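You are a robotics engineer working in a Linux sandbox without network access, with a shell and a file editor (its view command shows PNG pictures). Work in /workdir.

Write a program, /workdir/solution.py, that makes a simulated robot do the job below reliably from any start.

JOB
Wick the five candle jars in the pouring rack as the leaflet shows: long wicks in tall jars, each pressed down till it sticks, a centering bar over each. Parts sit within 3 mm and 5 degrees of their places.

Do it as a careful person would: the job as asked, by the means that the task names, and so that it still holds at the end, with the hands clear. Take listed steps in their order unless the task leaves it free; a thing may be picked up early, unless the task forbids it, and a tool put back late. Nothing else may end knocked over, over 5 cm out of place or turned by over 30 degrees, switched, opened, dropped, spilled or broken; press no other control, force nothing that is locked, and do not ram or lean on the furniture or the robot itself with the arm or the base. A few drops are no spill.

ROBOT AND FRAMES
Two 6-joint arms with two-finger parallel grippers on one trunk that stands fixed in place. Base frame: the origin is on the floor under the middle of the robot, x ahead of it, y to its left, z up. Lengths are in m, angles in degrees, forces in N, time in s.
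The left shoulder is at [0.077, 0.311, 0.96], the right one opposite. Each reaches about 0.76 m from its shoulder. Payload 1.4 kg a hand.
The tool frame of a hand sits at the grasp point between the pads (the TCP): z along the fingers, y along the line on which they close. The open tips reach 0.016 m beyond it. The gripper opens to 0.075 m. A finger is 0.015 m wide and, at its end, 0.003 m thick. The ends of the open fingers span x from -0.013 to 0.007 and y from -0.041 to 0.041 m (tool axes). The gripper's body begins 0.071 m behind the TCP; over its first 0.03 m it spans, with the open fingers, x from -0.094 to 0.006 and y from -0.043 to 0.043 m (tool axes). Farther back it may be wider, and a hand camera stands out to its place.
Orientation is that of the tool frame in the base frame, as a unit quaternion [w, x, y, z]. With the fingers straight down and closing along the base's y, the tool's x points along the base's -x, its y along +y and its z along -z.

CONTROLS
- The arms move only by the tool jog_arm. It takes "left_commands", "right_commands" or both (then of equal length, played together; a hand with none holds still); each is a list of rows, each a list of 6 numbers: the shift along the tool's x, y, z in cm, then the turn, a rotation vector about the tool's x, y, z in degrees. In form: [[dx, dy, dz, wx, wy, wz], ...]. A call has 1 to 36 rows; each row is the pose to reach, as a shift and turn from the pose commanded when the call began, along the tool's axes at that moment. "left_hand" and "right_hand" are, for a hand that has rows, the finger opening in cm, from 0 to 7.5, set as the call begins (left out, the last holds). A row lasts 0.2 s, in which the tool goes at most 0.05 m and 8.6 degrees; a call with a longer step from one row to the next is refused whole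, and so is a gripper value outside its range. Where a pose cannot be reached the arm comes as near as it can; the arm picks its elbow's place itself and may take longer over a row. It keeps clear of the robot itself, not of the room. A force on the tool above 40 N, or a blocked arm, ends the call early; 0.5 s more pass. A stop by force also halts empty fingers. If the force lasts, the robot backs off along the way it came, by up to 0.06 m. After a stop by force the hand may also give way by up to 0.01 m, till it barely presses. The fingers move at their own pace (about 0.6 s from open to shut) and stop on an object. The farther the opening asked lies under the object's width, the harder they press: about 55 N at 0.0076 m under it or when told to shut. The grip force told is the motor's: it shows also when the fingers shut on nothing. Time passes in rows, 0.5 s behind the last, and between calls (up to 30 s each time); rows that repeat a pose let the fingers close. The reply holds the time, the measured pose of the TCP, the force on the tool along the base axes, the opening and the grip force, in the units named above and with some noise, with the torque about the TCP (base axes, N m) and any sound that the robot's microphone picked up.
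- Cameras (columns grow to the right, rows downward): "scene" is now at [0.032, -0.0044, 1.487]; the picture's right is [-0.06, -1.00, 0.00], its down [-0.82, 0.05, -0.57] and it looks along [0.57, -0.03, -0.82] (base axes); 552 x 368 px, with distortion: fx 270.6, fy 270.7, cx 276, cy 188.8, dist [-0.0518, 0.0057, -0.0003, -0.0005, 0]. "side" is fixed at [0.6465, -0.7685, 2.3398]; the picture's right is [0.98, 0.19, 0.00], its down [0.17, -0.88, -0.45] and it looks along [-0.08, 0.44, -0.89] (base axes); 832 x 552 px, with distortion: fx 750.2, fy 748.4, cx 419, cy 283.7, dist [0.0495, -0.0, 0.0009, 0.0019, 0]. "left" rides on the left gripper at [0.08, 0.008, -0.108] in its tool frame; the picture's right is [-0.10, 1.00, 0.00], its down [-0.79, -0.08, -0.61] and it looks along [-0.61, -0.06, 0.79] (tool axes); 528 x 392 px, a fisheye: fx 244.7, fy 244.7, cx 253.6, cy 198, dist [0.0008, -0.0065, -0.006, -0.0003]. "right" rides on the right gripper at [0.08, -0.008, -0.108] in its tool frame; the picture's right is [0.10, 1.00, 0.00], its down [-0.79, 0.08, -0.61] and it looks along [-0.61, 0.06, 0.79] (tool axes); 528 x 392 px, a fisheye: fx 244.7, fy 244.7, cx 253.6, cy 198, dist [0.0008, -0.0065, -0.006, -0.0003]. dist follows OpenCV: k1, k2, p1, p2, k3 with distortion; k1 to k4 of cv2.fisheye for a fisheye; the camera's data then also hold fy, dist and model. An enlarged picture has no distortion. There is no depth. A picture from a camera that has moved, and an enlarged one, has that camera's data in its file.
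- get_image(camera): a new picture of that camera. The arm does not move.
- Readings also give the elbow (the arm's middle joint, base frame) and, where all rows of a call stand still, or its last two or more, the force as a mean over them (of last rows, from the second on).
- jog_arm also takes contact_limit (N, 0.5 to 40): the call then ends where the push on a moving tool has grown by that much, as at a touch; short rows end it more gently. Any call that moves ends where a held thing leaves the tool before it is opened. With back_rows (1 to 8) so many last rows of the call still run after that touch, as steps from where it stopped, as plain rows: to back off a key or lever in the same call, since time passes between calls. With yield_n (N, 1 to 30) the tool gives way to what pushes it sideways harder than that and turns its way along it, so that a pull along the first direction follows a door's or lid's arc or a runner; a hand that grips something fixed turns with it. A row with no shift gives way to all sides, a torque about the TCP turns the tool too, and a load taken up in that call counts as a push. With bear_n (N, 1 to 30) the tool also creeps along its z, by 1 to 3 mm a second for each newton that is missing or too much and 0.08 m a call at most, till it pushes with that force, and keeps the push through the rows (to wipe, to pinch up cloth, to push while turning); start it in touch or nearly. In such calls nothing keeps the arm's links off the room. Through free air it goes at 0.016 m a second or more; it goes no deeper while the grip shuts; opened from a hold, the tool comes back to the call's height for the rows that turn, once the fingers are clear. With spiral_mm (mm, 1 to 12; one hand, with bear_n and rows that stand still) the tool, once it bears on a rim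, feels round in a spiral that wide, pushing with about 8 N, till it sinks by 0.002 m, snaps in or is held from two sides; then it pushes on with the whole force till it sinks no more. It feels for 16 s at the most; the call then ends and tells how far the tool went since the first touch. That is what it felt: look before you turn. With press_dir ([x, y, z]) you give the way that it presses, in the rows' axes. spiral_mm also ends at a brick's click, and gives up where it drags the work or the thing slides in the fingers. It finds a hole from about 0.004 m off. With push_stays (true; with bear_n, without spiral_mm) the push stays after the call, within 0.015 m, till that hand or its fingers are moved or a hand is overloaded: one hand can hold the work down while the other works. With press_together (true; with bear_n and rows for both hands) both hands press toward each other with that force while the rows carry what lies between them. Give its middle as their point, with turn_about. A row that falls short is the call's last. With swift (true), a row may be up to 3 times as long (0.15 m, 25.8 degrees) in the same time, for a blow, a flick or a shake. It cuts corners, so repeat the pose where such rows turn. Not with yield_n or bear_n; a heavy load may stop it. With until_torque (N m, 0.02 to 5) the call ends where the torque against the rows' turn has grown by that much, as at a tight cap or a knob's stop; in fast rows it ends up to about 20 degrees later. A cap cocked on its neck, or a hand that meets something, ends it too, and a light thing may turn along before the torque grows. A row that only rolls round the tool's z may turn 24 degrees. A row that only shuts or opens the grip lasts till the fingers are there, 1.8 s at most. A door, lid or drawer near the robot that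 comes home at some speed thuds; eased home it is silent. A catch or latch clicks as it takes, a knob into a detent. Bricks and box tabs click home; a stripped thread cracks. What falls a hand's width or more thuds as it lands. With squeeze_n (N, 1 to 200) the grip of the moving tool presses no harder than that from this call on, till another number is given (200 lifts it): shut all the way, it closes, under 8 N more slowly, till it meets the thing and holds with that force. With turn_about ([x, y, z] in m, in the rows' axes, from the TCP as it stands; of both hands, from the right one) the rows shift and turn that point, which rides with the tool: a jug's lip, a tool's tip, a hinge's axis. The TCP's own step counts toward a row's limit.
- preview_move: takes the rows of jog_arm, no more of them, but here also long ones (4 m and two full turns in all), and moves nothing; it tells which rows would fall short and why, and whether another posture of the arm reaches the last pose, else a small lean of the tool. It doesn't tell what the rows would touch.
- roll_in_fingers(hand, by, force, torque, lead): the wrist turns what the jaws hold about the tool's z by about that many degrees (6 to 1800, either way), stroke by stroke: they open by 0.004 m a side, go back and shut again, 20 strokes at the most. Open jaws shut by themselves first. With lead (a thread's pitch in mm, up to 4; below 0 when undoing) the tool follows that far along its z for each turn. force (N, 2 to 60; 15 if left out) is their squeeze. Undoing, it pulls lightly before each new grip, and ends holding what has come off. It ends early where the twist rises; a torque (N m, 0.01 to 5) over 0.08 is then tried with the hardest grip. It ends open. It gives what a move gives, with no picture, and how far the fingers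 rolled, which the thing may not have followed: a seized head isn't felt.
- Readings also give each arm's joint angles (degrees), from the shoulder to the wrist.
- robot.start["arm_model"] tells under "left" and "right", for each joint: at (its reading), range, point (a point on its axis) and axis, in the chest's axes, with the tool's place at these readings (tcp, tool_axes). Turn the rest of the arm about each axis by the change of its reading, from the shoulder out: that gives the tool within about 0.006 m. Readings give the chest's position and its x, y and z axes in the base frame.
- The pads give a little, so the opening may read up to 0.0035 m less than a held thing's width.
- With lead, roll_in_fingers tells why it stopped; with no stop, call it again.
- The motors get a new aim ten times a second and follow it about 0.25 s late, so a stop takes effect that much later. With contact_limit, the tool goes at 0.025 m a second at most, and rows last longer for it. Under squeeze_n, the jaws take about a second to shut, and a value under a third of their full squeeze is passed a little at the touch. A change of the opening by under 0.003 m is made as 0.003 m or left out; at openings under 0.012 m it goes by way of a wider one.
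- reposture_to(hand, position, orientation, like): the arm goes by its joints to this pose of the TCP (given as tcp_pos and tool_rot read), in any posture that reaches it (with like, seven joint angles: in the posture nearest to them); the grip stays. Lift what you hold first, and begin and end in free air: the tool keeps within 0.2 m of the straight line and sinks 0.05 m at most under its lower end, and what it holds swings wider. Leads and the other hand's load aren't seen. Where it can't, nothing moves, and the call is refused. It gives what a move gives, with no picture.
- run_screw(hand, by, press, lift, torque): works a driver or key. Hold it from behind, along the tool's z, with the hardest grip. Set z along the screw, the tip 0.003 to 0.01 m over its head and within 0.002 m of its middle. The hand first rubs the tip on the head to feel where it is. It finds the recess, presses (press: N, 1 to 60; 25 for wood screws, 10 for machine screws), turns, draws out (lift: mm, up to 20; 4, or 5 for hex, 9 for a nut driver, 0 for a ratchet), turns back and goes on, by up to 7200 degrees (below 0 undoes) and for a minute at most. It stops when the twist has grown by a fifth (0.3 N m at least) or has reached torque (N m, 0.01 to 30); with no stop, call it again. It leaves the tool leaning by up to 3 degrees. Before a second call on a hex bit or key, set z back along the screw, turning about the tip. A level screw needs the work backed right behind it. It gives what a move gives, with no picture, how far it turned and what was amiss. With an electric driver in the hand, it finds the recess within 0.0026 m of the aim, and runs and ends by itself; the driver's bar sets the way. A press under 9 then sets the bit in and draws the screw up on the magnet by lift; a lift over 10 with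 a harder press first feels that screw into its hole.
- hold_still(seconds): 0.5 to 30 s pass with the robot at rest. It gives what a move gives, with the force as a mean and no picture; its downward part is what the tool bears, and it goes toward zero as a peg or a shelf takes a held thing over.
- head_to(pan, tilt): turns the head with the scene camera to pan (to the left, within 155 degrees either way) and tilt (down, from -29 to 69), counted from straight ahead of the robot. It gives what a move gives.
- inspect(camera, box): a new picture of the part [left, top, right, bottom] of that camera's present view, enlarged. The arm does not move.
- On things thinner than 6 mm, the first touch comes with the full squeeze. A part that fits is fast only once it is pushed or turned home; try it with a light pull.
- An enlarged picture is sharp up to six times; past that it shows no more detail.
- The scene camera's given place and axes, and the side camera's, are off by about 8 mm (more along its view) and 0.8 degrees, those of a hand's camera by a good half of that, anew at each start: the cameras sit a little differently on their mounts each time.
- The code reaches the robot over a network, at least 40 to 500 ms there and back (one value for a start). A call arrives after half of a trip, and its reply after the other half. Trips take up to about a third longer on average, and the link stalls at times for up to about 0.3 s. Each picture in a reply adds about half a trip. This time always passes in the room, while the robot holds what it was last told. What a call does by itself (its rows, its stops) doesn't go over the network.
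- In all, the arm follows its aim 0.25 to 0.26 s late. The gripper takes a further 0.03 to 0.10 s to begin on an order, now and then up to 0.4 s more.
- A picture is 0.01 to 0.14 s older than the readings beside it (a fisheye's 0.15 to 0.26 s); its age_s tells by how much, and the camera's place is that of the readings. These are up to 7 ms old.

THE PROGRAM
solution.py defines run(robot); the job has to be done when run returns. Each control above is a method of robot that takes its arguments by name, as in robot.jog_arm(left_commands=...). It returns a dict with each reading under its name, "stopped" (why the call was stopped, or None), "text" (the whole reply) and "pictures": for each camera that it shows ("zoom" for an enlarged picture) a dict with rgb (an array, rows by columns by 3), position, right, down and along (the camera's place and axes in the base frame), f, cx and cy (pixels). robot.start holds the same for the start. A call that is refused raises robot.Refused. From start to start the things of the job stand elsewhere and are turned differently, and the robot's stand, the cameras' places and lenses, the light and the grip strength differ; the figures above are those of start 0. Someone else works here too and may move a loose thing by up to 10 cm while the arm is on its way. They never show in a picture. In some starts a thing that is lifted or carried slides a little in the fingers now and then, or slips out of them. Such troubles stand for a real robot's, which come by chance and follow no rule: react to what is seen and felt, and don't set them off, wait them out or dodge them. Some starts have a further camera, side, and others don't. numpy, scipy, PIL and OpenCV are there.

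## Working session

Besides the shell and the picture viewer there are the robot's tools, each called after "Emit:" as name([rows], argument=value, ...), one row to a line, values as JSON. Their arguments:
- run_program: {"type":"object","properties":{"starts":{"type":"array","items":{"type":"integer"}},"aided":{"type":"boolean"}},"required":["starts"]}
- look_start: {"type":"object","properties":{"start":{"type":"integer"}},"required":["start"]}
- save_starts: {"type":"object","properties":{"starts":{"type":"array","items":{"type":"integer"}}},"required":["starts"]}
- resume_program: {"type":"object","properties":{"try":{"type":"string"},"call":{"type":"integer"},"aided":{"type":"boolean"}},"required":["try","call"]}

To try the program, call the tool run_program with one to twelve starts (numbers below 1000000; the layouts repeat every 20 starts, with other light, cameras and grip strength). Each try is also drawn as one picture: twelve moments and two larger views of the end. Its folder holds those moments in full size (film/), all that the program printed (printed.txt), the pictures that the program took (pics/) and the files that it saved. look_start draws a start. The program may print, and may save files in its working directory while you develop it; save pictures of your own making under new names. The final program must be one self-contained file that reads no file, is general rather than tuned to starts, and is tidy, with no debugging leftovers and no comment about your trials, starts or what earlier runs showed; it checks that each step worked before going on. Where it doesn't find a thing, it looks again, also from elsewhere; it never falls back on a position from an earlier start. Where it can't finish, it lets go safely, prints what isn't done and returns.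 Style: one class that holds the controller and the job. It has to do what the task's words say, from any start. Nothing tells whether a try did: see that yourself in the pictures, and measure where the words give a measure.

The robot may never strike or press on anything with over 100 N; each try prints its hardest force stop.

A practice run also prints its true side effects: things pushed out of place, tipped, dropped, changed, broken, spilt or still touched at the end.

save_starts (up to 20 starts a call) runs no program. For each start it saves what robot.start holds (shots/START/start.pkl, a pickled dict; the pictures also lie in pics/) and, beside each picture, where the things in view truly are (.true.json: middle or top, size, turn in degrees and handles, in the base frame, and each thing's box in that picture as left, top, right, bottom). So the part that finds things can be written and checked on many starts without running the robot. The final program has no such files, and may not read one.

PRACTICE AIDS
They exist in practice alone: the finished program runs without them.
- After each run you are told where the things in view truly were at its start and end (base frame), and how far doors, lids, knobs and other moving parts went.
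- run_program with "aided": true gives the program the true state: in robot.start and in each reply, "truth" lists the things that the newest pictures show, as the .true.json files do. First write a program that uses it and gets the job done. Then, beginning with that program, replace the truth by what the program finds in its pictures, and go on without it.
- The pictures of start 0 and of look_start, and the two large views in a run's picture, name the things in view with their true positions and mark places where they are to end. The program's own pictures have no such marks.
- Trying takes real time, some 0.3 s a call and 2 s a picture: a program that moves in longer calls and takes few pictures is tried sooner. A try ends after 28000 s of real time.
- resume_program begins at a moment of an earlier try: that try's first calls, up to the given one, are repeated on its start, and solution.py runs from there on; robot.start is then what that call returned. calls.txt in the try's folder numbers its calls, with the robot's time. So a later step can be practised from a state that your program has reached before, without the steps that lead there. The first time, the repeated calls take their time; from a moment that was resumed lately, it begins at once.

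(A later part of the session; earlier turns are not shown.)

```bash
cd /workdir && cat src/a_head.py
```

```text
"""Wick five candle jars in the pouring rack: jars, then wicks, then centering bars.

One Kalman filter holds the reading errors of both arms, the mounts of the hand
cameras and the pose of every part. It is fed by fitting edge models of the parts
to enlarged hand-camera pictures. The filter's world frame is the base frame,
shifted so that the top of the work board lies exactly at z = BOARD.
"""
import copy
import itertools
import time
from collections import Counter
from types import SimpleNamespace

import cv2
import numpy as np
from scipy.ndimage import gaussian_filter1d
from scipy.spatial import ConvexHull, cKDTree
from scipy.spatial.transform import Rotation

HANDS = ("left", "right")
OTHER = {"left": "right", "right": "left"}
JOINTS = [0, 1, 3, 4, 5, 6]             # the six joints among the seven readings
UP = np.array([0.0, 0.0, 1.0])
MM = 0.001
DEG = np.pi / 180

# Sizes (m). Each part's origin is the middle of its foot (the board's, of its top), z up.
BOARD, BOARD_THICKNESS, BOARD_HALF = 0.75, 0.011, (0.168, 0.378)
TABLE = BOARD - BOARD_THICKNESS
RACK_HALF = (0.195, 0.039)
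RACK_PLATE, RACK_PITCH, RING_TOP = 0.008, 0.078, 0.02
RING_OUTER, RING_MOUTH, RING_INNER, RING_INNER_TOP = 0.0329, 0.0274, 0.0255, 0.018
JAR_RADIUS, JAR_WALL, JAR_FLOOR = 0.025, 0.0031, 0.009
RING_BEVEL, LIP_BEVEL, BASE_BEVEL, TIP_BEVEL = 0.0007, 0.0013, 0.002, 0.0008
RECESS_MOUTH, RECESS_RADIUS, RECESS_FLOOR = 0.0124, 0.0094, 0.006       # takes the wick's tab
JAR_HEIGHT = {"short": 0.048, "tall": 0.066}
JAR_WEIGHT = {"short": 1.0, "tall": 1.2}                                # N
WICK_HEIGHT = {"short": 0.074, "tall": 0.092}
WICK_RADIUS, TAB_RADIUS, TAB_THICKNESS = 0.0015, 0.009, 0.001
COLLAR_RADIUS, COLLAR_FOOT, COLLAR_TOP = 0.0026, 0.003, 0.006
BAR_HALF = (0.033, 0.008)
BAR_UNDERSIDE, BAR_TOP, BAR_HOLE, BAR_BEVEL = 0.005, 0.013, 0.00225, 0.00015
FOOT_INNER, FOOT_CHAMFER = 0.0259, 0.0014
KINDS = ("jar", "wick", "bar")          # in the order of the leaflet's steps
LEAFLET_ORDER = ("short", "tall", "short", "tall", "short")     # of the jars along the rack
ROLLS = {"jar": (0, 90, 180), "wick": (0, 96), "bar": (0, 90, 180)}     # tilts (degrees) at which they rest
STATION_ORDER = (0, 2, 4, 1, 3)         # low jars first: that leaves the hand most room
STAND_FRONT, STAND_TOP, SHOULDER_RADIUS = 0.16, 0.862, 0.06     # the robot's own body

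# The range of each thing's colour, as the logarithm of red over blue.
WARMTH = {"rack": (-0.25, 0.18), "board": (0.22, 0.75), "tall jar": (-1.1, -0.18), "short jar": (0.09, 0.42),
          "wick": (-0.25, 0.24), "bar": (0.58, 1.4)}
FAIR_FIT, SURE_FIT = 0.5, 0.75          # shares of a model's edges found in a picture
NUDGE, SLIDE = (2.5 * MM, 3 * DEG), (6 * MM, 10 * DEG)   # how far a part may move unnoticed
LENS_FIELD = np.array([205, 185])       # pixels about a hand camera's axis that are worth enlarging
OPEN_BY = 0.014                         # the open fingers' room around a part
PICK_RISE = 0.045                       # how far above a grip the hand waits and looks
LEAST_BEND = 18 * DEG                   # of an elbow
PRESS_FORCES = (5, 10, 14, 17, 20, 23, 26, 29)      # N, raised till a wick sticks
GIVE = 0.33 * MM                        # per N: how far a pressing hand bends beyond what its motors tell
SNAP, POP = "snap", "pop"               # the sounds of a wick that sticks, and of one that comes off
# How a part is lowered into the mouth of its seat: how far, in what steps, and how exactly.
ENTRY = {"jar": (MM, 3 * MM, 0.8 * MM), "wick": (3 * MM, 4 * MM, 1.2 * MM), "bar": (5 * MM, 1.5 * MM, 0.6 * MM)}
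PATIENCE = 7                            # failed tries at one step of the job
STOP_COST = 2.5                         # of putting a part down on the way

# A finger in the tool frame, its pad at y = 0: the edges that its hand's camera sees, and
# sections (z, x of its back, thickness) from the tip to the root.
FINGER_OUTER_EDGE = np.array([(5.44, 2.83, 15), (5.71, 7.69, -13.3), (5.73, 22.55, -49)]) * MM
FINGER_BACK_EDGE = np.array([(-17.85, 0.06, 0), (-45.1, 1.88, -30)]) * MM
FINGER_TIP_EDGE = np.array([(4.25, 0.6, 16), (4.25, 1.4, 16)]) * MM
FINGER_SECTIONS = np.array([(16.3, -4, 3), (-13.3, -31, 8), (-34, -51, 17), (-49, -88, 23),
                            (-73, -94, 24)]) * MM

# An arm's share of the filter's state, and how well each entry is known at first.
OFFSET, SAG, BASE, TIP, MOUNT, PLAY = (slice(0, 6), slice(6, 10), slice(10, 16),
                                       slice(16, 19), slice(19, 25), slice(25, 31))
PLAY_SPREAD = np.array([0.5 * MM] * 3 + [0.1 * DEG] * 3)
ARM_SPREAD = np.r_[np.array([1, 1.2, 1.2, 3, 2.5, 3]) * DEG, np.array([0.8, 1.0, 1.6, 2]) * DEG,
                   [12 * MM] * 3, [0.3 * DEG] * 3, [0.6 * MM] * 3,
                   [4.5 * MM] * 3, [0.5 * DEG] * 3, PLAY_SPREAD]
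STIFFNESS = np.array([80, 80, 80, 12, 10, 10])          # of the joints, N m per radian
USUAL_SAG = np.array([2.3, -2.0, 5.5, 6.5]) * DEG       # per metre of lever


# ---------------------------------------------------------------- geometry

def unit(v):
    return v / np.maximum(np.linalg.norm(v, axis=-1, keepdims=True), 1e-12)


def turn(vector):
    """The rotation matrix of a rotation vector."""
    return cv2.Rodrigues(np.asarray(vector, float))[0]


def frame(position=(0, 0, 0), rotation=None):
    pose = np.eye(4)
    pose[:3, 3] = position
    if rotation is not None:
        pose[:3, :3] = rotation
    return pose


def inverse(pose):
    return frame(-pose[:3, :3].T @ pose[:3, 3], pose[:3, :3].T)


def carry(pose, points):
    return np.asarray(points) @ pose[..., :3, :3].swapaxes(-1, -2) + pose[..., None, :3, 3].squeeze(
        -2 if pose.ndim == 2 else ())


def nudged(pose, twist):
    """A pose shifted, and turned about its own origin, along its parent's axes."""
    return frame(pose[:3, 3] + twist[:3], turn(twist[3:]) @ pose[:3, :3])


def shifted(poses, shift):
    poses = poses.copy()
    poses[..., :3, 3] += shift
    return poses


def twist_between(start, end):
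    rotation = Rotation.from_matrix(end[:3, :3] @ start[:3, :3].T)
    return np.r_[end[:3, 3] - start[:3, 3], rotation.as_rotvec()]


def between(start, end, shift, angle):
    """Poses on the straight way from start to end, in steps no longer than given."""
    twist = twist_between(start, end)
    count = int(max(np.linalg.norm(twist[:3]) / shift, np.linalg.norm(twist[3:]) / angle)) + 1
    return [nudged(start, twist * step / count) for step in range(1, count + 1)]


def waypoints(legs, extra):
    """Some of the poses of a path, and one more."""
    return sum(legs, [])[::-3] + [extra]


def capped(vector, length):
    return vector * min(1, length / max(np.linalg.norm(vector), 1e-12))


def lever(arm):
    """Maps a twist about one point to the same motion about a point `arm` away."""
    matrix = np.eye(6)
    matrix[:3, 3:] = np.cross(np.eye(3), arm).T
    return matrix


def twice(rotation):
    return np.kron(np.eye(2), rotation)


def tilt_of(pose):
    return np.arccos(np.clip(pose[2, 2], -1, 1))


def yaw_of(pose):
    return np.arctan2(pose[1, 0], pose[0, 0])


def level_frame(position, yaw=0.0):
    return frame(position, turn(UP * yaw))


def tool_frame(position, heading, lean):
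    """Fingers down, the camera looking along `heading`, the tips leaning that way by `lean`."""
    return frame(position, turn(UP * heading) @ turn([0, np.pi - lean, 0]))


def way_out(tool):
    """The direction nearest to up in which open fingers slide off what lies between them."""
    return unit(UP - tool[:3, 1] * tool[2, 1])


def extent(twist):
    """How far a twist shifts, and how far it turns."""
    return np.linalg.norm(twist.reshape(2, 3), axis=1)


def convex(corners):
    """A convex solid as its corners and bounding planes."""
    corners = np.array(corners, float)
    return corners, np.unique(ConvexHull(corners).equations.round(6), axis=0)


def block(xs, ys, zs):
    return convex(list(itertools.product(xs, ys, zs)))


def finger(side):
    return [convex([(x, side * y, z) for z, back, thickness in pair
                    for x in (back, 0.006) for y in (0, thickness)])
            for pair in zip(FINGER_SECTIONS, FINGER_SECTIONS[1:])]


FINGERS = {side: finger(side) for side in (-1, 1)}
PALM = [block((-0.094, 0.006), (-0.05, 0.05), (-0.101, -0.071)),
        block((-0.094, -0.010), (-0.036, 0.036), (-0.27, -0.101))]
CAMERA_BODY = [block((0.072, 0.106), (-0.022, 0.022), (-0.134, -0.100)),
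               block((-0.02, 0.08), (-0.014, 0.014), (-0.126, -0.108))]
BAR_BODY = block((-BAR_HALF[0], BAR_HALF[0]), (-BAR_HALF[1], BAR_HALF[1]), (BAR_UNDERSIDE, BAR_TOP))
BOARD_BODY = block((-BOARD_HALF[0], BOARD_HALF[0]), (-BOARD_HALF[1], BOARD_HALF[1]),
                   (-BOARD_THICKNESS, 0))
# Balls (x, y, z, radius) in the tool frame that cover a hand.
HAND_BALLS = np.array([(-0.01, 0, -0.015, 0.05), (-0.044, 0, -0.085, 0.08), (0.03, 0, -0.117, 0.03),
                       (0.09, 0, -0.117, 0.035), (-0.044, 0, -0.17, 0.055)])


def hand_solids(opening, camera=True):
    """The hand as (solid, its shift in the tool frame)."""
    solids = [(solid, np.array([0, side * opening / 2, 0]))
              for side in (-1, 1) for solid in FINGERS[side]]
    return solids + [(solid, np.zeros(3)) for solid in PALM + (CAMERA_BODY if camera else [])]


def hand_gaps(tools, opening, points, most=0.02):
    """How far, up to `most`, each of a stack of tool poses keeps the hand from the points."""
    gaps = np.full(len(tools), most)
    if len(tools) and len(points):
        points = points[cKDTree(tools[:, :3, 3]).query(points)[0] < 0.25]
        local = ((points - tools[:, None, :3, 3]) @ tools[:, :3, :3]).astype(np.float32)
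        which, near = np.nonzero(np.abs(local[..., 1]) < max(0.05, opening / 2 + 0.025) + most)
        local = local[which, near]
        for (corners, planes), shift in hand_solids(opening):
            boxed = ((local > corners.min(0) + shift - most)
                     & (local < corners.max(0) + shift + most)).all(1)
            outside = ((local[boxed] - shift) @ planes[:, :3].T + planes[:, 3]).max(1)
            np.minimum.at(gaps, which[boxed], outside)
    return gaps


def hand_corners(opening):
    return np.vstack([corners + shift for (corners, _), shift in hand_solids(opening)])


def hidden_by_solid(eye, points, planes, margin):
    """Which sight lines pass through a convex solid grown by `margin`."""
    start = planes[:, :3] @ eye + planes[:, 3] - margin
    rate = (points - eye) @ planes[:, :3].T
    rate[np.abs(rate) < 1e-12] = 1e-12
    crossing = -start / rate
    enter = np.where(rate < 0, crossing, 0).max(1)
    leave = np.where(rate > 0, crossing, 1).min(1)
    return np.maximum(enter, 0) < np.minimum(leave, 1)


def hidden_by_stand(eyes, points):
    """Which sight lines pass through the plate that the robot's arms stand on."""
    ahead = np.maximum(points[..., 0] - eyes[..., 0], 1e-6)
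    height = eyes[..., 2] + (points[..., 2] - eyes[..., 2]) * (STAND_FRONT - eyes[..., 0]) / ahead
    return (eyes[..., 0] < STAND_FRONT) & (height < STAND_TOP)


def hidden_by_tube(eye, points, inner, outer, low, high):
    """Which sight lines pass through the wall of an upright tube."""
    ray = points - eye
    rise = np.where(np.abs(ray[:, 2]) < 1e-9, 1e-9, ray[:, 2])
    ends = np.sort([(low - eye[2]) / rise, (high - eye[2]) / rise], axis=0)
    enter, leave = np.maximum(ends[0], 0), np.minimum(ends[1], 1)
    flat = ray[:, :2]
    nearest = np.clip(-(flat @ eye[:2]) / np.maximum((flat ** 2).sum(1), 1e-12), enter, leave)
    near, first, last = (np.linalg.norm(eye[:2] + t[:, None] * flat, axis=1)
                         for t in (nearest, enter, leave))
    return (enter < leave) & (near < outer) & (np.maximum(first, last) > inner)


def hidden_by_part(part, eye, points, own):
    """Which points (in the part's frame) the part hides; `own` for points on its own edges."""
    grow = -0.9 * MM if own else 0.7 * MM
    if part.kind == "jar":
        top = part.height + (-0.6 * MM if own else grow)
        return (hidden_by_tube(eye, points, JAR_RADIUS - JAR_WALL - grow, JAR_RADIUS + grow, MM, top)
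                | hidden_by_tube(eye, points, -1, JAR_RADIUS + grow, MM, RECESS_FLOOR - MM))
    if part.kind == "wick":
        return hidden_by_tube(eye, points, -1, WICK_RADIUS + grow, 0, part.height + grow)
    if part.kind == "bar":
        return hidden_by_solid(eye, points, BAR_BODY[1], -0.3 * MM if own else grow)
    if part.kind == "board":
        return hidden_by_solid(eye, points, BOARD_BODY[1], -3 * MM)
    walls = ((RING_INNER, RING_INNER_TOP), (RING_MOUTH, RING_TOP))
    return np.any([hidden_by_tube(eye - seat, points - seat, inner - grow, RING_OUTER + grow, MM, top + grow / 2)
                   for seat in map(ring_seat, range(5)) for inner, top in walls], axis=0)


def ring_seat(index):
    return np.array([(index - 2) * RACK_PITCH, 0, 0])


# ---------------------------------------------------------------- edge models
# A row is a point, its tangent, the radius of the rounding whose outline is seen
# there, and two directions: the edge shows if the eye lies towards either of them.

def circle_edge(radius, z, count, rounding=0.0, outward=0.0, upward=1.0, middle=(0, 0, 0)):
    angle = (np.arange(count) + 0.5) * 2 * np.pi / count
    radial = np.c_[np.cos(angle), np.sin(angle), 0 * angle]
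    facing = outward * radial + upward * UP
    return np.c_[middle + radius * radial + z * UP, np.cross(UP, radial),
                 np.full(count, rounding), facing, facing]


def line_edge(start, end, count, rounding=0.0, faces=((0, 0, 0), (0, 0, 0))):
    start, end = np.array(start, float), np.array(end, float)
    points = start + np.outer((np.arange(count) + 0.5) / count, end - start)
    return np.c_[points, np.tile(np.r_[unit(end - start), rounding, faces[0], faces[1]], (count, 1))]


def rod_edges(radius, low, high, count):
    return [line_edge(UP * low, UP * high, count, side * radius) for side in (-1, 1)]


def block_edges(low, high, spacing):
    low, high, axes, edges = np.array(low), np.array(high), np.eye(3), []
    for a, b, c in ((0, 1, 2), (1, 2, 0), (2, 0, 1)):
        for i, j in itertools.product((0, 1), repeat=2):
            start = low + (high - low) * (axes[b] * i + axes[c] * j)
            length = high[a] - low[a]
            edges.append(line_edge(start, start + axes[a] * length, max(2, round(length / spacing)),
                                   faces=(axes[b] * (2 * i - 1), axes[c] * (2 * j - 1))))
    return edges


def rack_edges():
    edges = block_edges((-RACK_HALF[0], -RACK_HALF[1], 0), (*RACK_HALF, RACK_PLATE), 0.012)
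    edges = [edge for edge in edges if edge[0, 2] > RACK_PLATE - 1e-6]
    for seat in map(ring_seat, range(5)):
        edges += [circle_edge(RING_OUTER - RING_BEVEL, RING_TOP - RING_BEVEL, 44, -RING_BEVEL, middle=seat),
                  circle_edge(RING_MOUTH, RING_TOP, 24, middle=seat),
                  circle_edge(RING_INNER, RING_INNER_TOP, 44, outward=-1, upward=1, middle=seat),
                  circle_edge(RING_INNER, RACK_PLATE, 24, outward=-1, upward=-0.25, middle=seat)]
    return edges


def board_edges():
    return block_edges(BOARD_BODY[0].min(0), BOARD_BODY[0].max(0), 0.006)


def jar_edges(height):
    inner, lip, foot = JAR_RADIUS - JAR_WALL, LIP_BEVEL, BASE_BEVEL
    return [circle_edge(JAR_RADIUS - lip, height - lip, 80, -lip, outward=-1, upward=0.1),
            circle_edge(inner + lip, height - lip, 80, lip, outward=1, upward=0.1),
            circle_edge(inner, JAR_FLOOR, 36, outward=-1, upward=0),
            circle_edge(RECESS_MOUTH, JAR_FLOOR, 24),
            circle_edge(RECESS_RADIUS, RECESS_FLOOR, 16),
            circle_edge(JAR_RADIUS - foot, foot, 80, -foot, outward=1, upward=0),
            circle_edge(JAR_RADIUS - foot, foot, 80, foot, outward=-1, upward=-0.1),
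            *rod_edges(JAR_RADIUS, 0.002, height - 0.002, 14)]


def wick_edges(height):
    return [circle_edge(TAB_RADIUS, TAB_THICKNESS, 48, outward=-1, upward=0),
            circle_edge(TAB_RADIUS, TAB_THICKNESS / 2, 48, outward=1, upward=0),
            circle_edge(WICK_RADIUS - TIP_BEVEL, height - TIP_BEVEL, 20, -TIP_BEVEL, outward=-1, upward=0),
            *rod_edges(COLLAR_RADIUS, COLLAR_FOOT, COLLAR_TOP, 3),
            *rod_edges(WICK_RADIUS, COLLAR_TOP + 0.002, height - 0.001, round(height / 0.003))]


def bar_edges():
    (length, width), cut = BAR_HALF, FOOT_CHAMFER
    edges = block_edges(np.array([-length, -width, BAR_UNDERSIDE]) + BAR_BEVEL,
                        np.array([length, width, BAR_TOP]) - BAR_BEVEL, 0.0025)
    for low, high in ((-length, -FOOT_INNER), (FOOT_INNER, length)):
        sides = block_edges((low, -width, cut), (high, width, BAR_UNDERSIDE), 0.0018)
        sole = block_edges((low + cut, cut - width, 0), (high - cut, width - cut, cut), 0.0025)
        edges += [edge for edge in sides if edge[0, 2] < BAR_UNDERSIDE - 1e-6]
        edges += [np.c_[edge[:, :7], np.tile(-UP, (len(edge), 2))] for edge in sole if edge[0, 2] < 1e-6]
    return edges + [circle_edge(BAR_HOLE, BAR_TOP, 20),
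                    circle_edge(BAR_HOLE, BAR_UNDERSIDE, 20, upward=-1)]


def numbered(edges):
    """Edges as one table, each row ending in the number of its edge."""
    return np.vstack([np.c_[edge, np.full(len(edge), number)] for number, edge in enumerate(edges)])


RING_ZONE = circle_edge(RING_OUTER + 0.012, 0, 12)[:, :3]


def finger_edges(opening):
    edges = []
    for side in (-1, 1):
        for line, count in ((FINGER_OUTER_EDGE, 20), (FINGER_BACK_EDGE, 16), (FINGER_TIP_EDGE, 3)):
            line = (line + [0, opening / 2, 0]) * [1, side, 1]
            edges += [line_edge(start + 0.08 * (end - start), end - 0.08 * (end - start), count)
                      for start, end in zip(line, line[1:])]
    return edges


def outline(edges, eye):
    """Where the edges are seen from `eye`, and which of them face it."""
    middle, tangent, rounding = edges[:, :3], edges[:, 3:6], edges[:, 6:7]
    sight = middle - eye
    facing = np.minimum((sight * edges[:, 7:10]).sum(1), (sight * edges[:, 10:13]).sum(1)) <= 0
    across = sight - tangent * (sight * tangent).sum(1, keepdims=True)
    sine = np.minimum(np.abs(rounding) / np.linalg.norm(across, axis=1, keepdims=True), 0.99)
    across = unit(across)
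    points = (middle + rounding * np.sqrt(1 - sine ** 2) * np.cross(tangent, across)
              - np.abs(rounding) * sine * across)
    return points, facing


def surface_points(kind, height):
    """Points on a part's surface, for keeping clear of it."""
    if kind == "jar":
        rings = [circle_edge(JAR_RADIUS, z, 24) for z in np.linspace(0, height, 6)]
    elif kind == "wick":
        rings = [circle_edge(TAB_RADIUS, 0, 8), line_edge((0, 0, 0), UP * (height + 0.003), 16)]
    elif kind == "bar":
        rings = block_edges((-BAR_HALF[0], -BAR_HALF[1], 0), (*BAR_HALF, BAR_TOP), 0.008)
    elif kind == "board":
        rings = [edge for edge in board_edges() if edge[0, 2] > -1e-6]
    else:
        rings = [circle_edge(RING_OUTER, height, 24, middle=ring_seat(k)) for k in range(5)]
        rings += block_edges((-RACK_HALF[0], -RACK_HALF[1], 0), (*RACK_HALF, RACK_PLATE), 0.015)
    return np.vstack(rings)[:, :3]


def colour_points(kind, height):
    """Points at which a part shows its own colour from any side."""
    if kind == "jar":
        return np.vstack([circle_edge(0.016, z, 4)[:, :3] for z in np.linspace(0.008, height - 0.005, 3)])
    if kind == "wick":
        return circle_edge(0.006, TAB_THICKNESS, 8)[:, :3]
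    (length, width), z = {"bar": (BAR_HALF, 0.009), "rack": (RACK_HALF, RACK_PLATE), "board": (BOARD_HALF, 0)}[kind]
    return np.array([(x * length, y * width, z) for x in np.linspace(-0.85, 0.85, 6) for y in (-0.5, 0.5)])


def name_of(kind, size):
    return f"{size} {kind}" if kind in ("jar", "wick") else kind


def new_part(kind, size=None):
    height = {"jar": JAR_HEIGHT.get(size), "wick": WICK_HEIGHT.get(size),
              "bar": BAR_TOP, "rack": RING_TOP, "board": 0.0}[kind]
    edges = {"jar": lambda: jar_edges(height), "wick": lambda: wick_edges(height),
             "bar": bar_edges, "rack": rack_edges, "board": board_edges}[kind]()
    name = name_of(kind, size)
    part = SimpleNamespace(kind=kind, size=size, name=name, height=height, edges=numbered(edges),
                           skin=surface_points(kind, height), swatch=colour_points(kind, height),
                           warmth=WARMTH.get(name) or WARMTH[kind], round=kind in ("jar", "wick"),
                           weight=JAR_WEIGHT[size] if kind == "jar" else 0.0)
    part.grips = grips(part) if kind in KINDS else []
    return part


def symmetries(part):
    """Turns about a part's axis that leave it looking the same."""
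    count = 2 if part.kind == "bar" else 24
    return np.array([level_frame((0, 0, 0), 2 * np.pi * k / count) for k in range(count)])


def nearest_spin(part, pose):
    """The turn about its axis, of those that leave a part looking the same, that is nearest to a pose's."""
    yaw = yaw_of(pose)
    return level_frame((0, 0, 0), yaw if part.round else np.pi * round(yaw / np.pi))


def attitudes(kind, fallen):
    """The ways in which a part may stand, or lie if `fallen`: rolls about its x axis and yaws to try."""
    standing, lying = {
        "jar": ([(0, [0]), (18, range(0, 360, 36))], [(90, range(0, 360, 15)), (180, [0])]),
        "wick": ([(0, [0])], [(96, range(0, 360, 4))]),
        "bar": ([(0, range(0, 180, 6)), (180, range(0, 180, 6))], [(90, range(0, 360, 6))])}[kind]
    return standing + lying * fallen


def resting(part, attitude, spot):
    """The pose of a part, turned as `attitude`, that lies on a level top with its middle over `spot`."""
    lowest = (part.skin @ attitude.T)[:, 2].min()
    return frame(spot - UP * lowest - attitude[:, 2] * [1, 1, 0] * part.height / 2, attitude)


def settled(part, pose):
    """The pose into which a part tips when it is let go on the board in this one."""
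    tilt = tilt_of(pose)
    roll = min(np.array(ROLLS[part.kind]) * DEG, key=lambda roll: abs(roll - tilt))
    attitude = turn(unit(np.cross(UP, pose[:3, 2])) * (roll - tilt)) @ pose[:3, :3]
    if not part.round:
        attitude = turn(np.cross(attitude[:, 0], unit(attitude[:, 0] * [1, 1, 0]))) @ attitude
    return resting(part, attitude, np.array([*carry(pose, UP * part.height / 2)[:2], BOARD]))


def grips(part):
    """Ways to hold a part: the tool's pose in the part's frame, the width held and a cost."""
    if part.kind == "jar":
        spots = [(UP * (part.height - depth), 0, 2 * JAR_RADIUS, 0.004, cost)
                 for depth, cost in ((0.014, 0), (0.008, 0.5))]
    elif part.kind == "wick":
        spots = [(UP * (part.height - depth), 0, 2 * WICK_RADIUS, along, cost)
                 for depth, along, cost in ((0.011, 0.005, 0), (0.012, 0.0135, 1.5), (0.03, 0.013, 2))]
    else:
        middle, (length, width) = (BAR_UNDERSIDE + BAR_TOP) / 2, 2 * np.array(BAR_HALF)
        places = [((x, 0, middle), 0, width, cost) for x, cost in ((0, 0), (-0.013, 0.8), (0.013, 0.8))]
        places += [(UP * z, np.pi / 2, length, cost) for z, cost in ((middle, 0.4), (BAR_UNDERSIDE, 0.8))]
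        spots = [(point, heading, span, along, cost + extra) for point, heading, span, cost in places
                 for along, extra in ((0.0100, 0), (0.0125, 0.3), (0.0145, 0.8))]
    ways = []
    for point, heading, width, along, cost in spots:
        pad = frame([(0.016 - along) / 3, 0, -along])
        tools = np.array([tool_frame(point, heading, lean) @ pad
                          for lean in np.arange(-180, 180, 5) * DEG])
        tools = tools[hand_gaps(tools, width + 0.012, part.skin) > 0.004]
        ways.append(SimpleNamespace(tools=tools, width=width, cost=cost))
    return ways


# ---------------------------------------------------------------- arm kinematics

def arm_geometry(start, hand):
    """The joints' axes in the base frame, with the arm stretched ahead at right angles."""
    model = start["arm_model"][hand]
    chest = frame(start["chest position"], np.array(start["chest axes"]).T)
    tool = frame(model["tcp"], Rotation.from_matrix(np.array(model["tool_axes"]).T).as_matrix())
    arm = SimpleNamespace(zero=np.radians(model["at"])[JOINTS], tool=chest @ tool,
                          limits=np.radians(model["range"])[JOINTS],
                          points=carry(chest, np.array(model["point"])[JOINTS]),
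                          axes=unit(np.array(model["axis"])[JOINTS] @ chest[:3, :3].T))
    zero = np.radians([0, 0, 90, 0, 90, 0])
    arm.tool, arm.points, arm.axes = forward(arm, zero)
    arm.zero = zero
    return arm


def forward(arm, joints):
    """The tool's pose, and a point and the direction of each joint's axis."""
    moved, points, axes = np.eye(4), [], []
    for point, axis, angle in zip(arm.points, arm.axes, joints - arm.zero):
        points.append(carry(moved, point))
        axes.append(moved[:3, :3] @ axis)
        rotation = turn(axis * angle)
        moved = moved @ frame(point - rotation @ point, rotation)
    return moved @ arm.tool, np.array(points), np.array(axes)


def backward(arm, poses):
    """Joint angles (elbow up) for a stack of tool poses, and how far the elbow is bent."""
    points = arm.points
    wrist_home = np.array([points[4, 0], points[0, 1], points[5, 2]])
    wrist = poses[:, :3, :3] @ carry(inverse(arm.tool), wrist_home) + poses[:, :3, 3]
    swing = np.arctan2(wrist[:, 1] - points[0, 1], wrist[:, 0] - points[0, 0])
    unswing = Rotation.from_rotvec(-np.outer(swing, UP)).as_matrix()
    change = unswing @ poses[:, :3, :3] @ arm.tool[:3, :3].T
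    pitch = np.arctan2(-change[:, 2, 0], change[:, 0, 0])
    pitch = np.where(pitch < -np.pi / 2, pitch + 2 * np.pi, pitch)
    side = np.arcsin(np.clip(change[:, 1, 0], -1, 1))
    roll = np.arctan2(-change[:, 1, 2], change[:, 1, 1])
    flat = points[:, 0] + 1j * points[:, 2]
    upper, lower = flat[2] - flat[1], flat[3] - flat[2]
    radius = np.hypot(*(wrist[:, :2] - points[0, :2]).T)
    span = (points[0, 0] + radius + 1j * wrist[:, 2] - flat[1]
            - (wrist_home[0] + 1j * wrist_home[2] - flat[3]) * np.exp(-1j * pitch))
    cosine = (abs(span) ** 2 - abs(upper) ** 2 - abs(lower) ** 2) / (2 * abs(upper) * abs(lower))
    bend = np.arccos(np.clip(cosine, -1, 1))
    elbow = np.maximum(bend, LEAST_BEND) + np.angle(lower / upper)
    shoulder = np.angle((upper + lower * np.exp(-1j * elbow)) / span)
    signs = np.sign(arm.axes[range(6), [2, 1, 1, 1, 2, 0]])
    joints = arm.zero + signs * np.c_[swing, shoulder, elbow, pitch - shoulder - elbow, side, roll]
    return joints, bend
```

```bash
cd /workdir && cat src/b_vision.py src/c_filter.py
```

```text
# ---------------------------------------------------------------- pictures

def camera_pose(picture):
    axes = np.c_[picture["right"], picture["down"], picture["along"]]
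    return frame(picture["position"], Rotation.from_matrix(axes).as_matrix())


def project(picture, camera, points):
    """The pixels at which a camera at this pose sees the points."""
    x, y, z = np.moveaxis((points - camera[:3, 3]) @ camera[:3, :3], -1, 0)
    if picture.get("model") == "fisheye":
        off_axis = np.maximum(np.hypot(x, y), 1e-9)
        angle = np.arctan2(off_axis, z)
        bent = np.minimum(angle, 1.3) ** 2
        scale = angle * np.polyval([*picture["dist"][::-1], 1], bent) / off_axis
    else:
        scale = 1 / np.maximum(z, 1e-3)
    return np.stack([picture["cx"] + picture["f"] * x * scale,
                     picture["cy"] + picture["f"] * y * scale], axis=-1)


def picture_size(picture):
    return np.array(picture["rgb"].shape[1::-1])


def in_picture(picture, pixels):
    return ((pixels > 3) & (pixels < picture_size(picture) - 4)).all(-1)


def sample(image, pixels):
    pixels = pixels.astype(np.float32)
    return cv2.remap(image, pixels[..., 0], pixels[..., 1], cv2.INTER_LINEAR,
                     borderMode=cv2.BORDER_REPLICATE)


def edge_field(image, floor):
    """Edge strength (0 to 1) times the cosine and sine of twice the edge normal's angle."""
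    across = cv2.Sobel(image, cv2.CV_32F, 1, 0, scale=1 / 8)
    down = cv2.Sobel(image, cv2.CV_32F, 0, 1, scale=1 / 8)
    xx, yy, xy = (across ** 2).sum(2), (down ** 2).sum(2), (across * down).sum(2)
    return np.dstack([xx - yy, 2 * xy]) / (xx + yy + floor ** 2)[..., None]


def edge_maps(view, shrink):
    """How well an edge of each of 12 directions fits at each pixel of the shrunk picture."""
    if shrink not in view.maps:
        small, free = (cv2.resize(image, None, fx=1 / shrink, fy=1 / shrink, interpolation=cv2.INTER_AREA)
                       for image in (view.image, view.free))
        field = edge_field(small, 0.03) * free[..., None]
        field[[0, -1]] = field[:, [0, -1]] = 0
        strength = np.linalg.norm(field, axis=2)
        angles = np.arange(12) * np.pi / 6
        view.maps[shrink] = np.array([
            np.maximum(2 * (field @ np.float32([np.cos(a), np.sin(a)])) - strength, -0.3 * strength)
            for a in angles])
    return view.maps[shrink]


def outline_scores(view, pixels, normals, shrink):
    """How well outlines lie on edges; `pixels` is indexed by point, outline and coordinate."""
    maps = edge_maps(view, shrink)
    spots = (pixels.astype(np.float32) + 0.5) / shrink - 0.5
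    direction = np.round(np.arctan2(normals[:, 1], normals[:, 0]) * 12 / np.pi).astype(int) % 12
    spots[..., 1] = spots[..., 1].clip(0, maps.shape[1] - 1) + direction[:, None] * maps.shape[1]
    return cv2.remap(maps.reshape(-1, maps.shape[2]), spots, None, cv2.INTER_NEAREST).mean(0)


def square_grid(reach, pitch):
    steps = np.arange(-np.ceil(reach / pitch), np.ceil(reach / pitch) + 1) * pitch
    return np.stack(np.meshgrid(steps, steps), axis=2).reshape(-1, 2).astype(np.float32)


def best_shift(view, seen, reach, shrink):
    """The shift in the picture, up to `reach` pixels, that lays an outline best on edges."""
    every, shifts = 1 + len(seen.pixels) // 90, square_grid(min(reach, 85 * shrink), shrink)
    scores = outline_scores(view, seen.pixels[::every, None] + shifts, seen.normals[::every], shrink)
    return scores.max(), shifts[scores.argmax()]


def is_fallen_wick(part, pose):
    """Such a wick's tab mirrors the board; it is known by the bright line of its cord."""
    return part.kind == "wick" and tilt_of(pose) > 60 * DEG


def swatch_of(part, pose):
    """The world points at which a part's colour is judged."""
    if is_fallen_wick(part, pose):
        return carry(pose, np.outer(np.linspace(0.015, part.height - 0.005, 8), UP))
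    return carry(pose, part.swatch)


def off_colour(view, part, pose, pixels):
    """How far the colours at some pixels lie outside a part's range."""
    if is_fallen_wick(part, pose):
        return np.maximum(0.08 - sample(view.ridges, pixels), 0)
    warmth = sample(view.warmth, pixels)
    return np.maximum(np.maximum(part.warmth[0] - warmth, warmth - part.warmth[1]), 0)


def colour_error(view, fit):
    if len(fit.swatch) < 3:
        return 0.0
    return np.median(off_colour(view, fit.part, fit.pose, project(view.picture, fit.camera, fit.swatch)[None]))


def own_edges(view, fit):
    """For each edge point of a fit, how well it is found on an edge that no other part has claimed."""
    return fit.support * sample(view.free, project(view.picture, fit.camera, fit.points)[None])[0]


def merit(view, fit):
    """How sure it is that a fit shows a part: its edges have to show in every direction."""
    found, normals = own_edges(view, fit), fit.normals
    shares = np.linalg.eigvals(np.linalg.solve(normals.T @ normals + 2 * np.eye(2), normals.T * found @ normals))
    least = min(found.mean(), shares.real.min() + 0.15)
    return least * min(1, fit.share + 0.4) - 0.002 * fit.strain - 3 * colour_error(view, fit)


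def evidence(view, fit):
    """How much of a picture a fit explains; of rival fits, the right one explains most."""
    return (own_edges(view, fit) - 0.38).sum() - 0.3 * fit.strain


def edge_peaks(view, pixels, normals, reach):
    """Edges along each normal: half-pixel offsets, strengths (0 to 1) and exact offsets."""
    offsets = np.arange(-2 * reach - 3, 2 * reach + 4) / 2
    line = pixels[:, None] + offsets[:, None] * normals[:, None]
    along = normals[:, None, ::-1] * [1, -1]
    profile = sum(sample(view.image, line + k * along) for k in (-3, -1.5, 0, 1.5, 3)) / 5
    slope = np.linalg.norm(profile[:, 3:] - profile[:, :-3], axis=2) / 1.5
    before, here, after = slope[:, :-2], slope[:, 1:-1], slope[:, 2:]
    offsets = offsets[1:-4] + 0.75
    strength = np.where((here >= before) & (here > after), here ** 2 / (here ** 2 + view.grain ** 2), 0)
    exact = offsets + 0.25 * (before - after) / np.minimum(before - 2 * here + after, -1e-9)
    return offsets, strength, np.where(strength > 0, exact, offsets)


def settle(peaks, slopes, noise, prior, pull, starts, widths):
    """Pull trial twists onto the nearest edges, ever more sharply; return the best.

    `slopes` tells how each edge point moves along its normal with a twist. Also returns
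    each point's edge offset and its support (0 to 1) at the best twist.
    """
    offsets, strength, exact = peaks
    points, twists = np.arange(len(slopes)), starts
    products = (slopes[:, :, None] * slopes[:, None, :]).reshape(-1, 36)

    def lookup(table):
        index = np.round((twists @ slopes.T - offsets[0]) * 2).astype(int)
        return table[points, np.clip(index, 0, len(offsets) - 1)]

    for width in widths:
        mass, moment = (gaussian_filter1d(table, 2 * width, axis=1, mode="constant") * 5 * width
                        for table in (strength, strength * exact))
        target, support = moment / np.maximum(mass, 1e-9), np.minimum(mass, 1)
        for _ in range(3):
            weight = lookup(support) / (noise ** 2 + 2 * max(width - widths[-1], 0) ** 2)
            normal = (weight @ products).reshape(-1, 6, 6) + prior
            right = (weight * lookup(target)) @ slopes + prior @ pull
            twists = np.linalg.solve(normal, right[..., None])[..., 0]
    strain = (((twists - pull) @ prior) * (twists - pull)).sum(1)
    best = np.argmax(lookup(support).mean(1) - 0.004 * strain)
    return twists[best], lookup(target)[best], lookup(support)[best]


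class CandleWicker:
    """The controller and the job."""

    def __init__(self, robot):
        self.robot = robot
        self.reply = robot.start
        self.random = np.random.default_rng(0)
        self.parts = []
        self.rack = None
        self.board = None
        self.stations = [{} for _ in LEAFLET_ORDER]
        self.models = {kind: [new_part(kind, size) for size in ((None,) if kind == "bar" else JAR_HEIGHT)]
                       for kind in KINDS}
        self.wanted = Counter(name_of(kind, size) for kind in KINDS for size in LEAFLET_ORDER)
        self.looked_at = []             # spots of the bench, and the directions they were seen along
        self.leads = []                 # where missing parts were last
        self.fallen = None              # a part that has just slipped out of a hand
        self.doubted = None             # a station at which something may have gone wrong
        self.attempt = None             # the hand and tool pose of the present step
        self.mishaps = []               # those of the steps that failed
        self.failures = Counter()
        self.sounds = []                # heard during the present step
        self.arms = {}
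        self.unrest = 0                 # seconds to wait till a picture shows the arms at rest
        size = len(ARM_SPREAD)
        self.state = np.zeros(2 * size)
        self.covariance = np.diag(np.tile(ARM_SPREAD, 2) ** 2)
        for number, hand in enumerate(HANDS):
            arm = self.arms[hand] = arm_geometry(robot.start, hand)
            arm.states = np.arange(size) + number * size
            arm.reading = arm.command = self.reading(hand)
            arm.opening = robot.start[f"{hand}_width"]
            arm.holding = None
            arm.trim = np.zeros(6)
            arm.lens = robot.start["pictures"][hand]
            arm.mount = inverse(arm.reading) @ camera_pose(arm.lens)
            self.state[arm.states[SAG]] = USUAL_SAG

    # ------------------------------------------------------------ the filter

    def reading(self, hand):
        w, x, y, z = self.reply[f"{hand}_tool_rot"]
        return frame(self.reply[f"{hand}_tcp_pos"], Rotation.from_quat([x, y, z, w]).as_matrix())

    def true_tool(self, hand, reading):
        """Where the tool truly is at a reading, and how that depends on the state."""
        arm = self.arms[hand]
        own = self.state[arm.states]
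        joints = backward(arm, reading[None])[0][0]
        nominal, points, axes = forward(arm, joints)
        load = (np.cross(carry(nominal, [0, 0, -0.1]) - points, -UP) * axes).sum(1)[1:5]
        tool, points, axes = forward(arm, joints + own[OFFSET] + np.r_[0, own[SAG] * load, 0])
        tool = tool @ inverse(nominal) @ reading @ frame(own[TIP])
        foot = frame(arm.points[0])
        tool = nudged(nudged(foot, own[BASE]) @ inverse(foot) @ tool, own[PLAY])
        by_joint = np.vstack([np.cross(axes, tool[:3, 3] - own[BASE][:3] - points).T, axes.T])
        slopes = np.zeros((6, len(self.state)))
        slopes[:, arm.states] = np.hstack([
            by_joint, by_joint[:, 1:5] * load, lever(tool[:3, 3] - arm.points[0]),
            twice(tool[:3, :3])[:, :3], np.zeros((6, 6)), np.eye(6)])
        return tool, slopes

    def chained(self, parent, pose, states):
        """A frame given in its parent's frame: its world pose and dependence on the state."""
        origin, parent_slopes = self.locate(parent)
        world = origin @ pose
        slopes = lever(world[:3, 3] - origin[:3, 3]) @ parent_slopes
        slopes[:, states] += twice(origin[:3, :3])
        return world, slopes

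    def locate(self, item):
        """World pose, and its dependence on the state, of a part, a hand or the world (None)."""
        if item is None:
            return np.eye(4), np.zeros((6, len(self.state)))
        if isinstance(item, str):
            return self.true_tool(item, self.arms[item].reading)
        return self.chained(item.parent, nudged(item.pose, self.state[item.states]), item.states)

    def where(self, item):
        return self.locate(item)[0]

    def camera(self, hand):
        arm = self.arms[hand]
        states = arm.states[MOUNT]
        return self.chained(hand, nudged(arm.mount, self.state[states]), states)

    def relative(self, hand, item):
        """The camera's pose, an item's pose, and how the item moves as that camera sees it."""
        (camera, camera_slopes), (pose, slopes) = self.camera(hand), self.locate(item)
        return camera, pose, slopes - lever(pose[:3, 3] - camera[:3, 3]) @ camera_slopes

    def add_part(self, part, pose, spread):
        """Enter a part at a world pose, or start its estimate afresh there."""
        if not hasattr(part, "states"):
            part.states = np.arange(6) + len(self.state)
            self.state = np.r_[self.state, np.zeros(6)]
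            self.covariance = np.pad(self.covariance, (0, 6))
        if not any(part is known for known in self.parts):
            self.parts.append(part)
        part.pose, part.parent, part.play, part.flat = pose, None, NUDGE, not part.grips
        self.state[part.states] = 0
        self.covariance[part.states] = self.covariance[:, part.states] = 0
        self.loosen(part, spread)

    def loosen(self, part, spread, axes=np.eye(3)):
        """Allow for a part having moved by `spread` along and about the given world axes."""
        mapping = twice(self.where(part.parent)[:3, :3].T @ axes) * np.array(spread)
        self.covariance[np.ix_(part.states, part.states)] += mapping @ mapping.T

    def attach(self, part, parent):
        """From now on the part moves with `parent`."""
        (pose, slopes), (origin, parent_slopes) = self.locate(part), self.locate(parent)
        mapping = np.eye(len(self.state))
        mapping[part.states] = twice(origin[:3, :3].T) @ (
            slopes - lever(pose[:3, 3] - origin[:3, 3]) @ parent_slopes)
        self.covariance = mapping @ self.covariance @ mapping.T
        part.pose, part.parent, part.flat = inverse(origin) @ pose, parent, False
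        self.state[part.states] = 0

    def correct(self, measure):
        """An iterated Kalman step; `measure` gives errors of unit spread and their slopes."""
        before = self.state.copy()
        for _ in range(3):
            error, slopes = measure()
            error = error + slopes @ (self.state - before)
            shared = self.covariance @ slopes.T
            gain = shared @ np.linalg.inv(slopes @ shared + np.eye(len(error)))
            self.state = before + gain @ error
        self.covariance -= gain @ shared.T
        self.covariance = (self.covariance + self.covariance.T) / 2
        for part in self.parts:
            twist, axis = self.state[part.states], part.pose[:3, 2]
            twist[3:] -= part.round * axis * (axis @ twist[3:])
            part.pose = nudged(part.pose, twist)
            self.state[part.states] = 0

    def constrain(self, part, support, pose, spread):
        """The part lies at `pose` in the frame of `support`, within `spread` per axis."""
        def measure():
            (actual, slopes), (origin, origin_slopes) = self.locate(part), self.locate(support)
            weights = twice(origin[:3, :3].T) / np.array(spread)[:, None]
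            slopes = slopes - lever(actual[:3, 3] - origin[:3, 3]) @ origin_slopes
            return weights @ twist_between(actual, origin @ pose), weights @ slopes
        self.correct(measure)

    def note_motion(self, hand, reading):
        """The part of an arm's error that no model explains is forgotten as the arm moves on."""
        arm = self.arms[hand]
        change = twist_between(arm.reading, reading)
        travel = np.linalg.norm(change[:3]) + 0.2 * np.linalg.norm(change[3:])
        arm.reading = reading
        if travel > 0.3 * MM:
            kept, states = np.exp(-0.02 - travel / 0.2), arm.states[PLAY]
            self.state[states] *= kept
            self.covariance[states] *= kept
            self.covariance[:, states] *= kept
            self.covariance[states, states] += (1 - kept ** 2) * PLAY_SPREAD ** 2

    # ------------------------------------------------------------ seeing

    def new_view(self, hand, picture):
        self.note_motion(hand, camera_pose(picture) @ inverse(self.arms[hand].mount))
        image = cv2.GaussianBlur(np.log(picture["rgb"].astype(np.float32) + 20), (0, 0), 0.8)
        steps = np.linalg.norm(np.diff(image[::3], axis=1), axis=2)
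        grain = max(0.008, 2.5 * float(np.percentile(steps, 40)))
        cord = np.ones((int(picture["f"] / 70) * 2 + 3,) * 2)
        ridges = cv2.dilate(cv2.morphologyEx(image[..., 2], cv2.MORPH_TOPHAT, cord), np.ones((3, 3)))
        return SimpleNamespace(hand=hand, picture=picture, image=image, grain=grain, maps={}, ridges=ridges,
                               warmth=image[..., 0] - image[..., 2], free=np.ones(image.shape[:2], np.float32))

    def look(self, hand, points):
        """A picture from a hand, enlarged to show the given world points."""
        time.sleep(self.unrest)
        self.unrest = 0
        lens = self.arms[hand].lens
        pixels = project(lens, self.camera(hand)[0], points)
        low = np.array([lens["cx"], lens["cy"]]) - LENS_FIELD
        high = np.minimum(low + 2 * LENS_FIELD, picture_size(lens) - 1)
        pixels = np.clip(pixels, low, high)
        half = np.maximum(np.ptp(pixels, axis=0) / 2 + 8, 40)
        middle = np.clip((pixels.min(0) + pixels.max(0)) / 2, low + 40, high - 40)
        box = np.r_[np.maximum(middle - half, low), np.minimum(middle + half, high)]
        reply = self.robot.inspect(camera=hand, box=[int(side) for side in box])
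        return self.new_view(hand, reply["pictures"]["zoom"])

    def screens(self, but=None):
        """A test for which world points are hidden from an eye by the robot or known parts."""
        hands = [(inverse(self.where(hand)), hand_solids(self.arms[hand].opening, camera=False))
                 for hand in HANDS]
        others = [(part, self.where(part)) for part in self.parts if part is not but]

        def hidden(eye, points):
            result = hidden_by_stand(eye, points)
            for into, solids in hands:
                local_eye, local = carry(into, eye), carry(into, points)
                for (_, planes), shift in solids:
                    result |= hidden_by_solid(local_eye - shift, local - shift, planes, 0.8 * MM)
            rays = unit(points - eye)
            for part, pose in others:
                offset = carry(pose, UP * part.height / 2) - eye
                if part.kind in ("rack", "board") or np.linalg.norm(np.cross(rays, offset), axis=1).min() < 0.05:
                    into = inverse(pose)
                    result |= hidden_by_part(part, carry(into, eye), carry(into, points), own=False)
            return result
        return hidden

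    def seen_edges(self, view, camera, part, pose, hidden):
        """The part's visible edge points: their places, pixels, normals and edge numbers, and
        their share of all that face the camera."""
        eye = carry(inverse(pose), camera[:3, 3])
        points, facing = outline(part.edges, eye)
        if part.kind != "fingers":
            facing &= ~hidden_by_part(part, eye, points, own=True)
        points, tangents = carry(pose, points[facing]), part.edges[facing, 3:6] @ pose[:3, :3].T
        pixels = project(view.picture, camera, points)
        along = project(view.picture, camera, points + 1e-4 * tangents) - pixels
        shown = in_picture(view.picture, pixels)
        if hidden is not None and shown.any():
            shown[shown] = ~hidden(camera[:3, 3], points[shown])
        return SimpleNamespace(points=points[shown], pixels=pixels[shown], share=shown.mean(),
                               normals=unit(along[shown, ::-1] * [1, -1]),
                               numbers=part.edges[facing, -1][shown].astype(int))

    def pixel_slopes(self, view, camera, pose, points):
        """How the points' pixels move with a twist of the part."""
        pixels = project(view.picture, camera, points)
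        by_shift = np.stack([project(view.picture, camera, points + 1e-5 * axis) - pixels
                             for axis in np.eye(3)], axis=2) / 1e-5
        return np.concatenate([by_shift, np.cross((points - pose[:3, 3])[:, None], by_shift)], axis=2)

    def refine(self, view, camera, part, pose, expected, spread, reach, hidden):
        """Fit a part's edges from a pose that is within `reach` pixels of the truth."""
        prior = np.linalg.inv(spread)
        for trials, reach in ((40, reach), (12, min(reach, 4)), (1, 2)):
            seen = self.seen_edges(view, camera, part, pose, hidden)
            count = len(seen.points)
            if count < 15:
                return None
            slopes = np.einsum("ni,nij->nj", seen.normals, self.pixel_slopes(view, camera, pose, seen.points))
            scale = np.linalg.norm(slopes[:, :3], axis=1)
            noise = np.hypot(0.25, 0.08 * MM * scale) * np.sqrt(max(count / 25, 1))
            width = float(np.clip(0.2 * MM * np.median(scale), 0.7, 1.6))
            scatter = np.linalg.inv(prior + 15 * slopes.T @ slopes / count / reach ** 2)
            starts = self.random.normal(size=(trials, 6)) @ np.linalg.cholesky(scatter).T
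            starts[0] = 0
            widths = [w for w in (reach / 3, reach / 5) if w > width] + [width]
            twist, target, support = settle(edge_peaks(view, seen.pixels, seen.normals, int(reach) + 3),
                                            slopes, noise, prior, twist_between(pose, expected), starts, widths)
            pose = nudged(pose, twist)
        # Besides the noise of its points, each edge as a whole may lie a little off the model.
        weights = np.sqrt(support) / noise
        bias = np.eye(seen.numbers.max() + 1)[seen.numbers] * (weights * np.hypot(0.2, 0.15 * MM * scale))[:, None]
        sizes = (bias ** 2).sum(0)
        rows = np.c_[slopes, target - slopes @ twist] * weights[:, None]
        rows -= bias @ (((1 - (1 + sizes) ** -0.5) / np.maximum(sizes, 1e-12))[:, None] * (bias.T @ rows))
        left, values, right = np.linalg.svd(rows[:, :6], full_matrices=False)
        strain, swatch = twist_between(expected, pose), swatch_of(part, pose)
        if hidden is not None:
            swatch = swatch[in_picture(view.picture, project(view.picture, camera, swatch))
                            & ~hidden(camera[:3, 3], swatch)]
        return SimpleNamespace(pose=pose, camera=camera, quality=support.mean(), share=seen.share,
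                               strain=strain @ prior @ strain, weights=values[:, None] * right,
                               error=left.T @ rows[:, 6], points=seen.points, support=support, part=part,
                               expected=expected, spread=spread, swatch=swatch, normals=seen.normals)

    def match(self, view, camera, part, guess, spread, hidden):
        """The best fit of a part near a guessed pose, or None if it is out of sight."""
        points = self.seen_edges(view, camera, part, guess, None).points
        if len(points) < 15:
            return None
        moves = self.pixel_slopes(view, camera, guess, points[::4])
        mean = moves.mean(0)
        shift_spread = mean @ spread @ mean.T
        by_shift = spread @ mean.T @ np.linalg.inv(shift_spread)
        rest = spread - by_shift @ mean @ spread
        reach = 3 * np.sqrt(np.linalg.eigvalsh(shift_spread)[-1])
        warp = 2.5 * np.sqrt(np.einsum("nij,jk,nik->n", moves, rest, moves).mean())
        if max(reach, warp) < 8:
            return self.refine(view, camera, part, guess, guess, spread, max(reach, warp, 4), hidden)
        size = np.ptp(project(view.picture, camera, points), axis=0).max()
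        shrink, trials = int(np.clip(max(reach / 25, size / 130), 1, 6)), []
        for number in range(int(np.clip((warp / shrink) ** 2, 1, 80))):
            twist = self.random.multivariate_normal(np.zeros(6), rest, check_valid="ignore")
            pose = nudged(guess, twist) if number else guess
            seen = self.seen_edges(view, camera, part, pose, hidden)
            if len(seen.pixels) >= 15:
                score, shift = best_shift(view, seen, reach, shrink)
                trials.append((score, nudged(pose, by_shift @ shift)))
        fits = [self.refine(view, camera, part, pose, guess, spread,
                            np.clip(warp, 2 + shrink, 4 + 2.5 * shrink), hidden)
                for _, pose in sorted(trials, key=lambda trial: -trial[0])[:4]]
        return max(filter(None, fits), key=lambda fit: fit.quality - 0.004 * fit.strain, default=None)

    def misfit(self, hand, item, fit):
        """How a fit differs from the filter's estimate: errors of unit spread and their slopes."""
        camera, pose, slopes = self.relative(hand, item)
        weights = fit.weights @ twice(fit.camera[:3, :3] @ camera[:3, :3].T)
        seen = camera @ inverse(fit.camera) @ fit.pose
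        return weights @ twist_between(pose, seen) + fit.error, weights @ slopes

    def surprise(self, hand, item, fit):
        error, slopes = self.misfit(hand, item, fit)
        return error @ np.linalg.solve(slopes @ self.covariance @ slopes.T + np.eye(6), error)

    def absorb(self, hand, item, fit):
        """Feed a fit of a part, or of the hand's own fingers, to the filter."""
        self.correct(lambda: self.misfit(hand, item, fit))

    def fit_known(self, view, item, model=None, guess=None, slack=np.diag(np.repeat([0.15 * MM, 0.15 * DEG], 3))):
        """Fit a part, or another model in its stead, where the filter expects it or else at `guess`.

        The columns of `slack` are twists by which it may be off besides.
        """
        camera, pose, slopes = self.relative(view.hand, item)
        spread = 2 * slopes @ self.covariance @ slopes.T + slack @ slack.T
        hidden = None if item in HANDS else self.screens(but=item)
        return self.match(view, camera, model or item, pose if guess is None else guess, spread, hidden)
```

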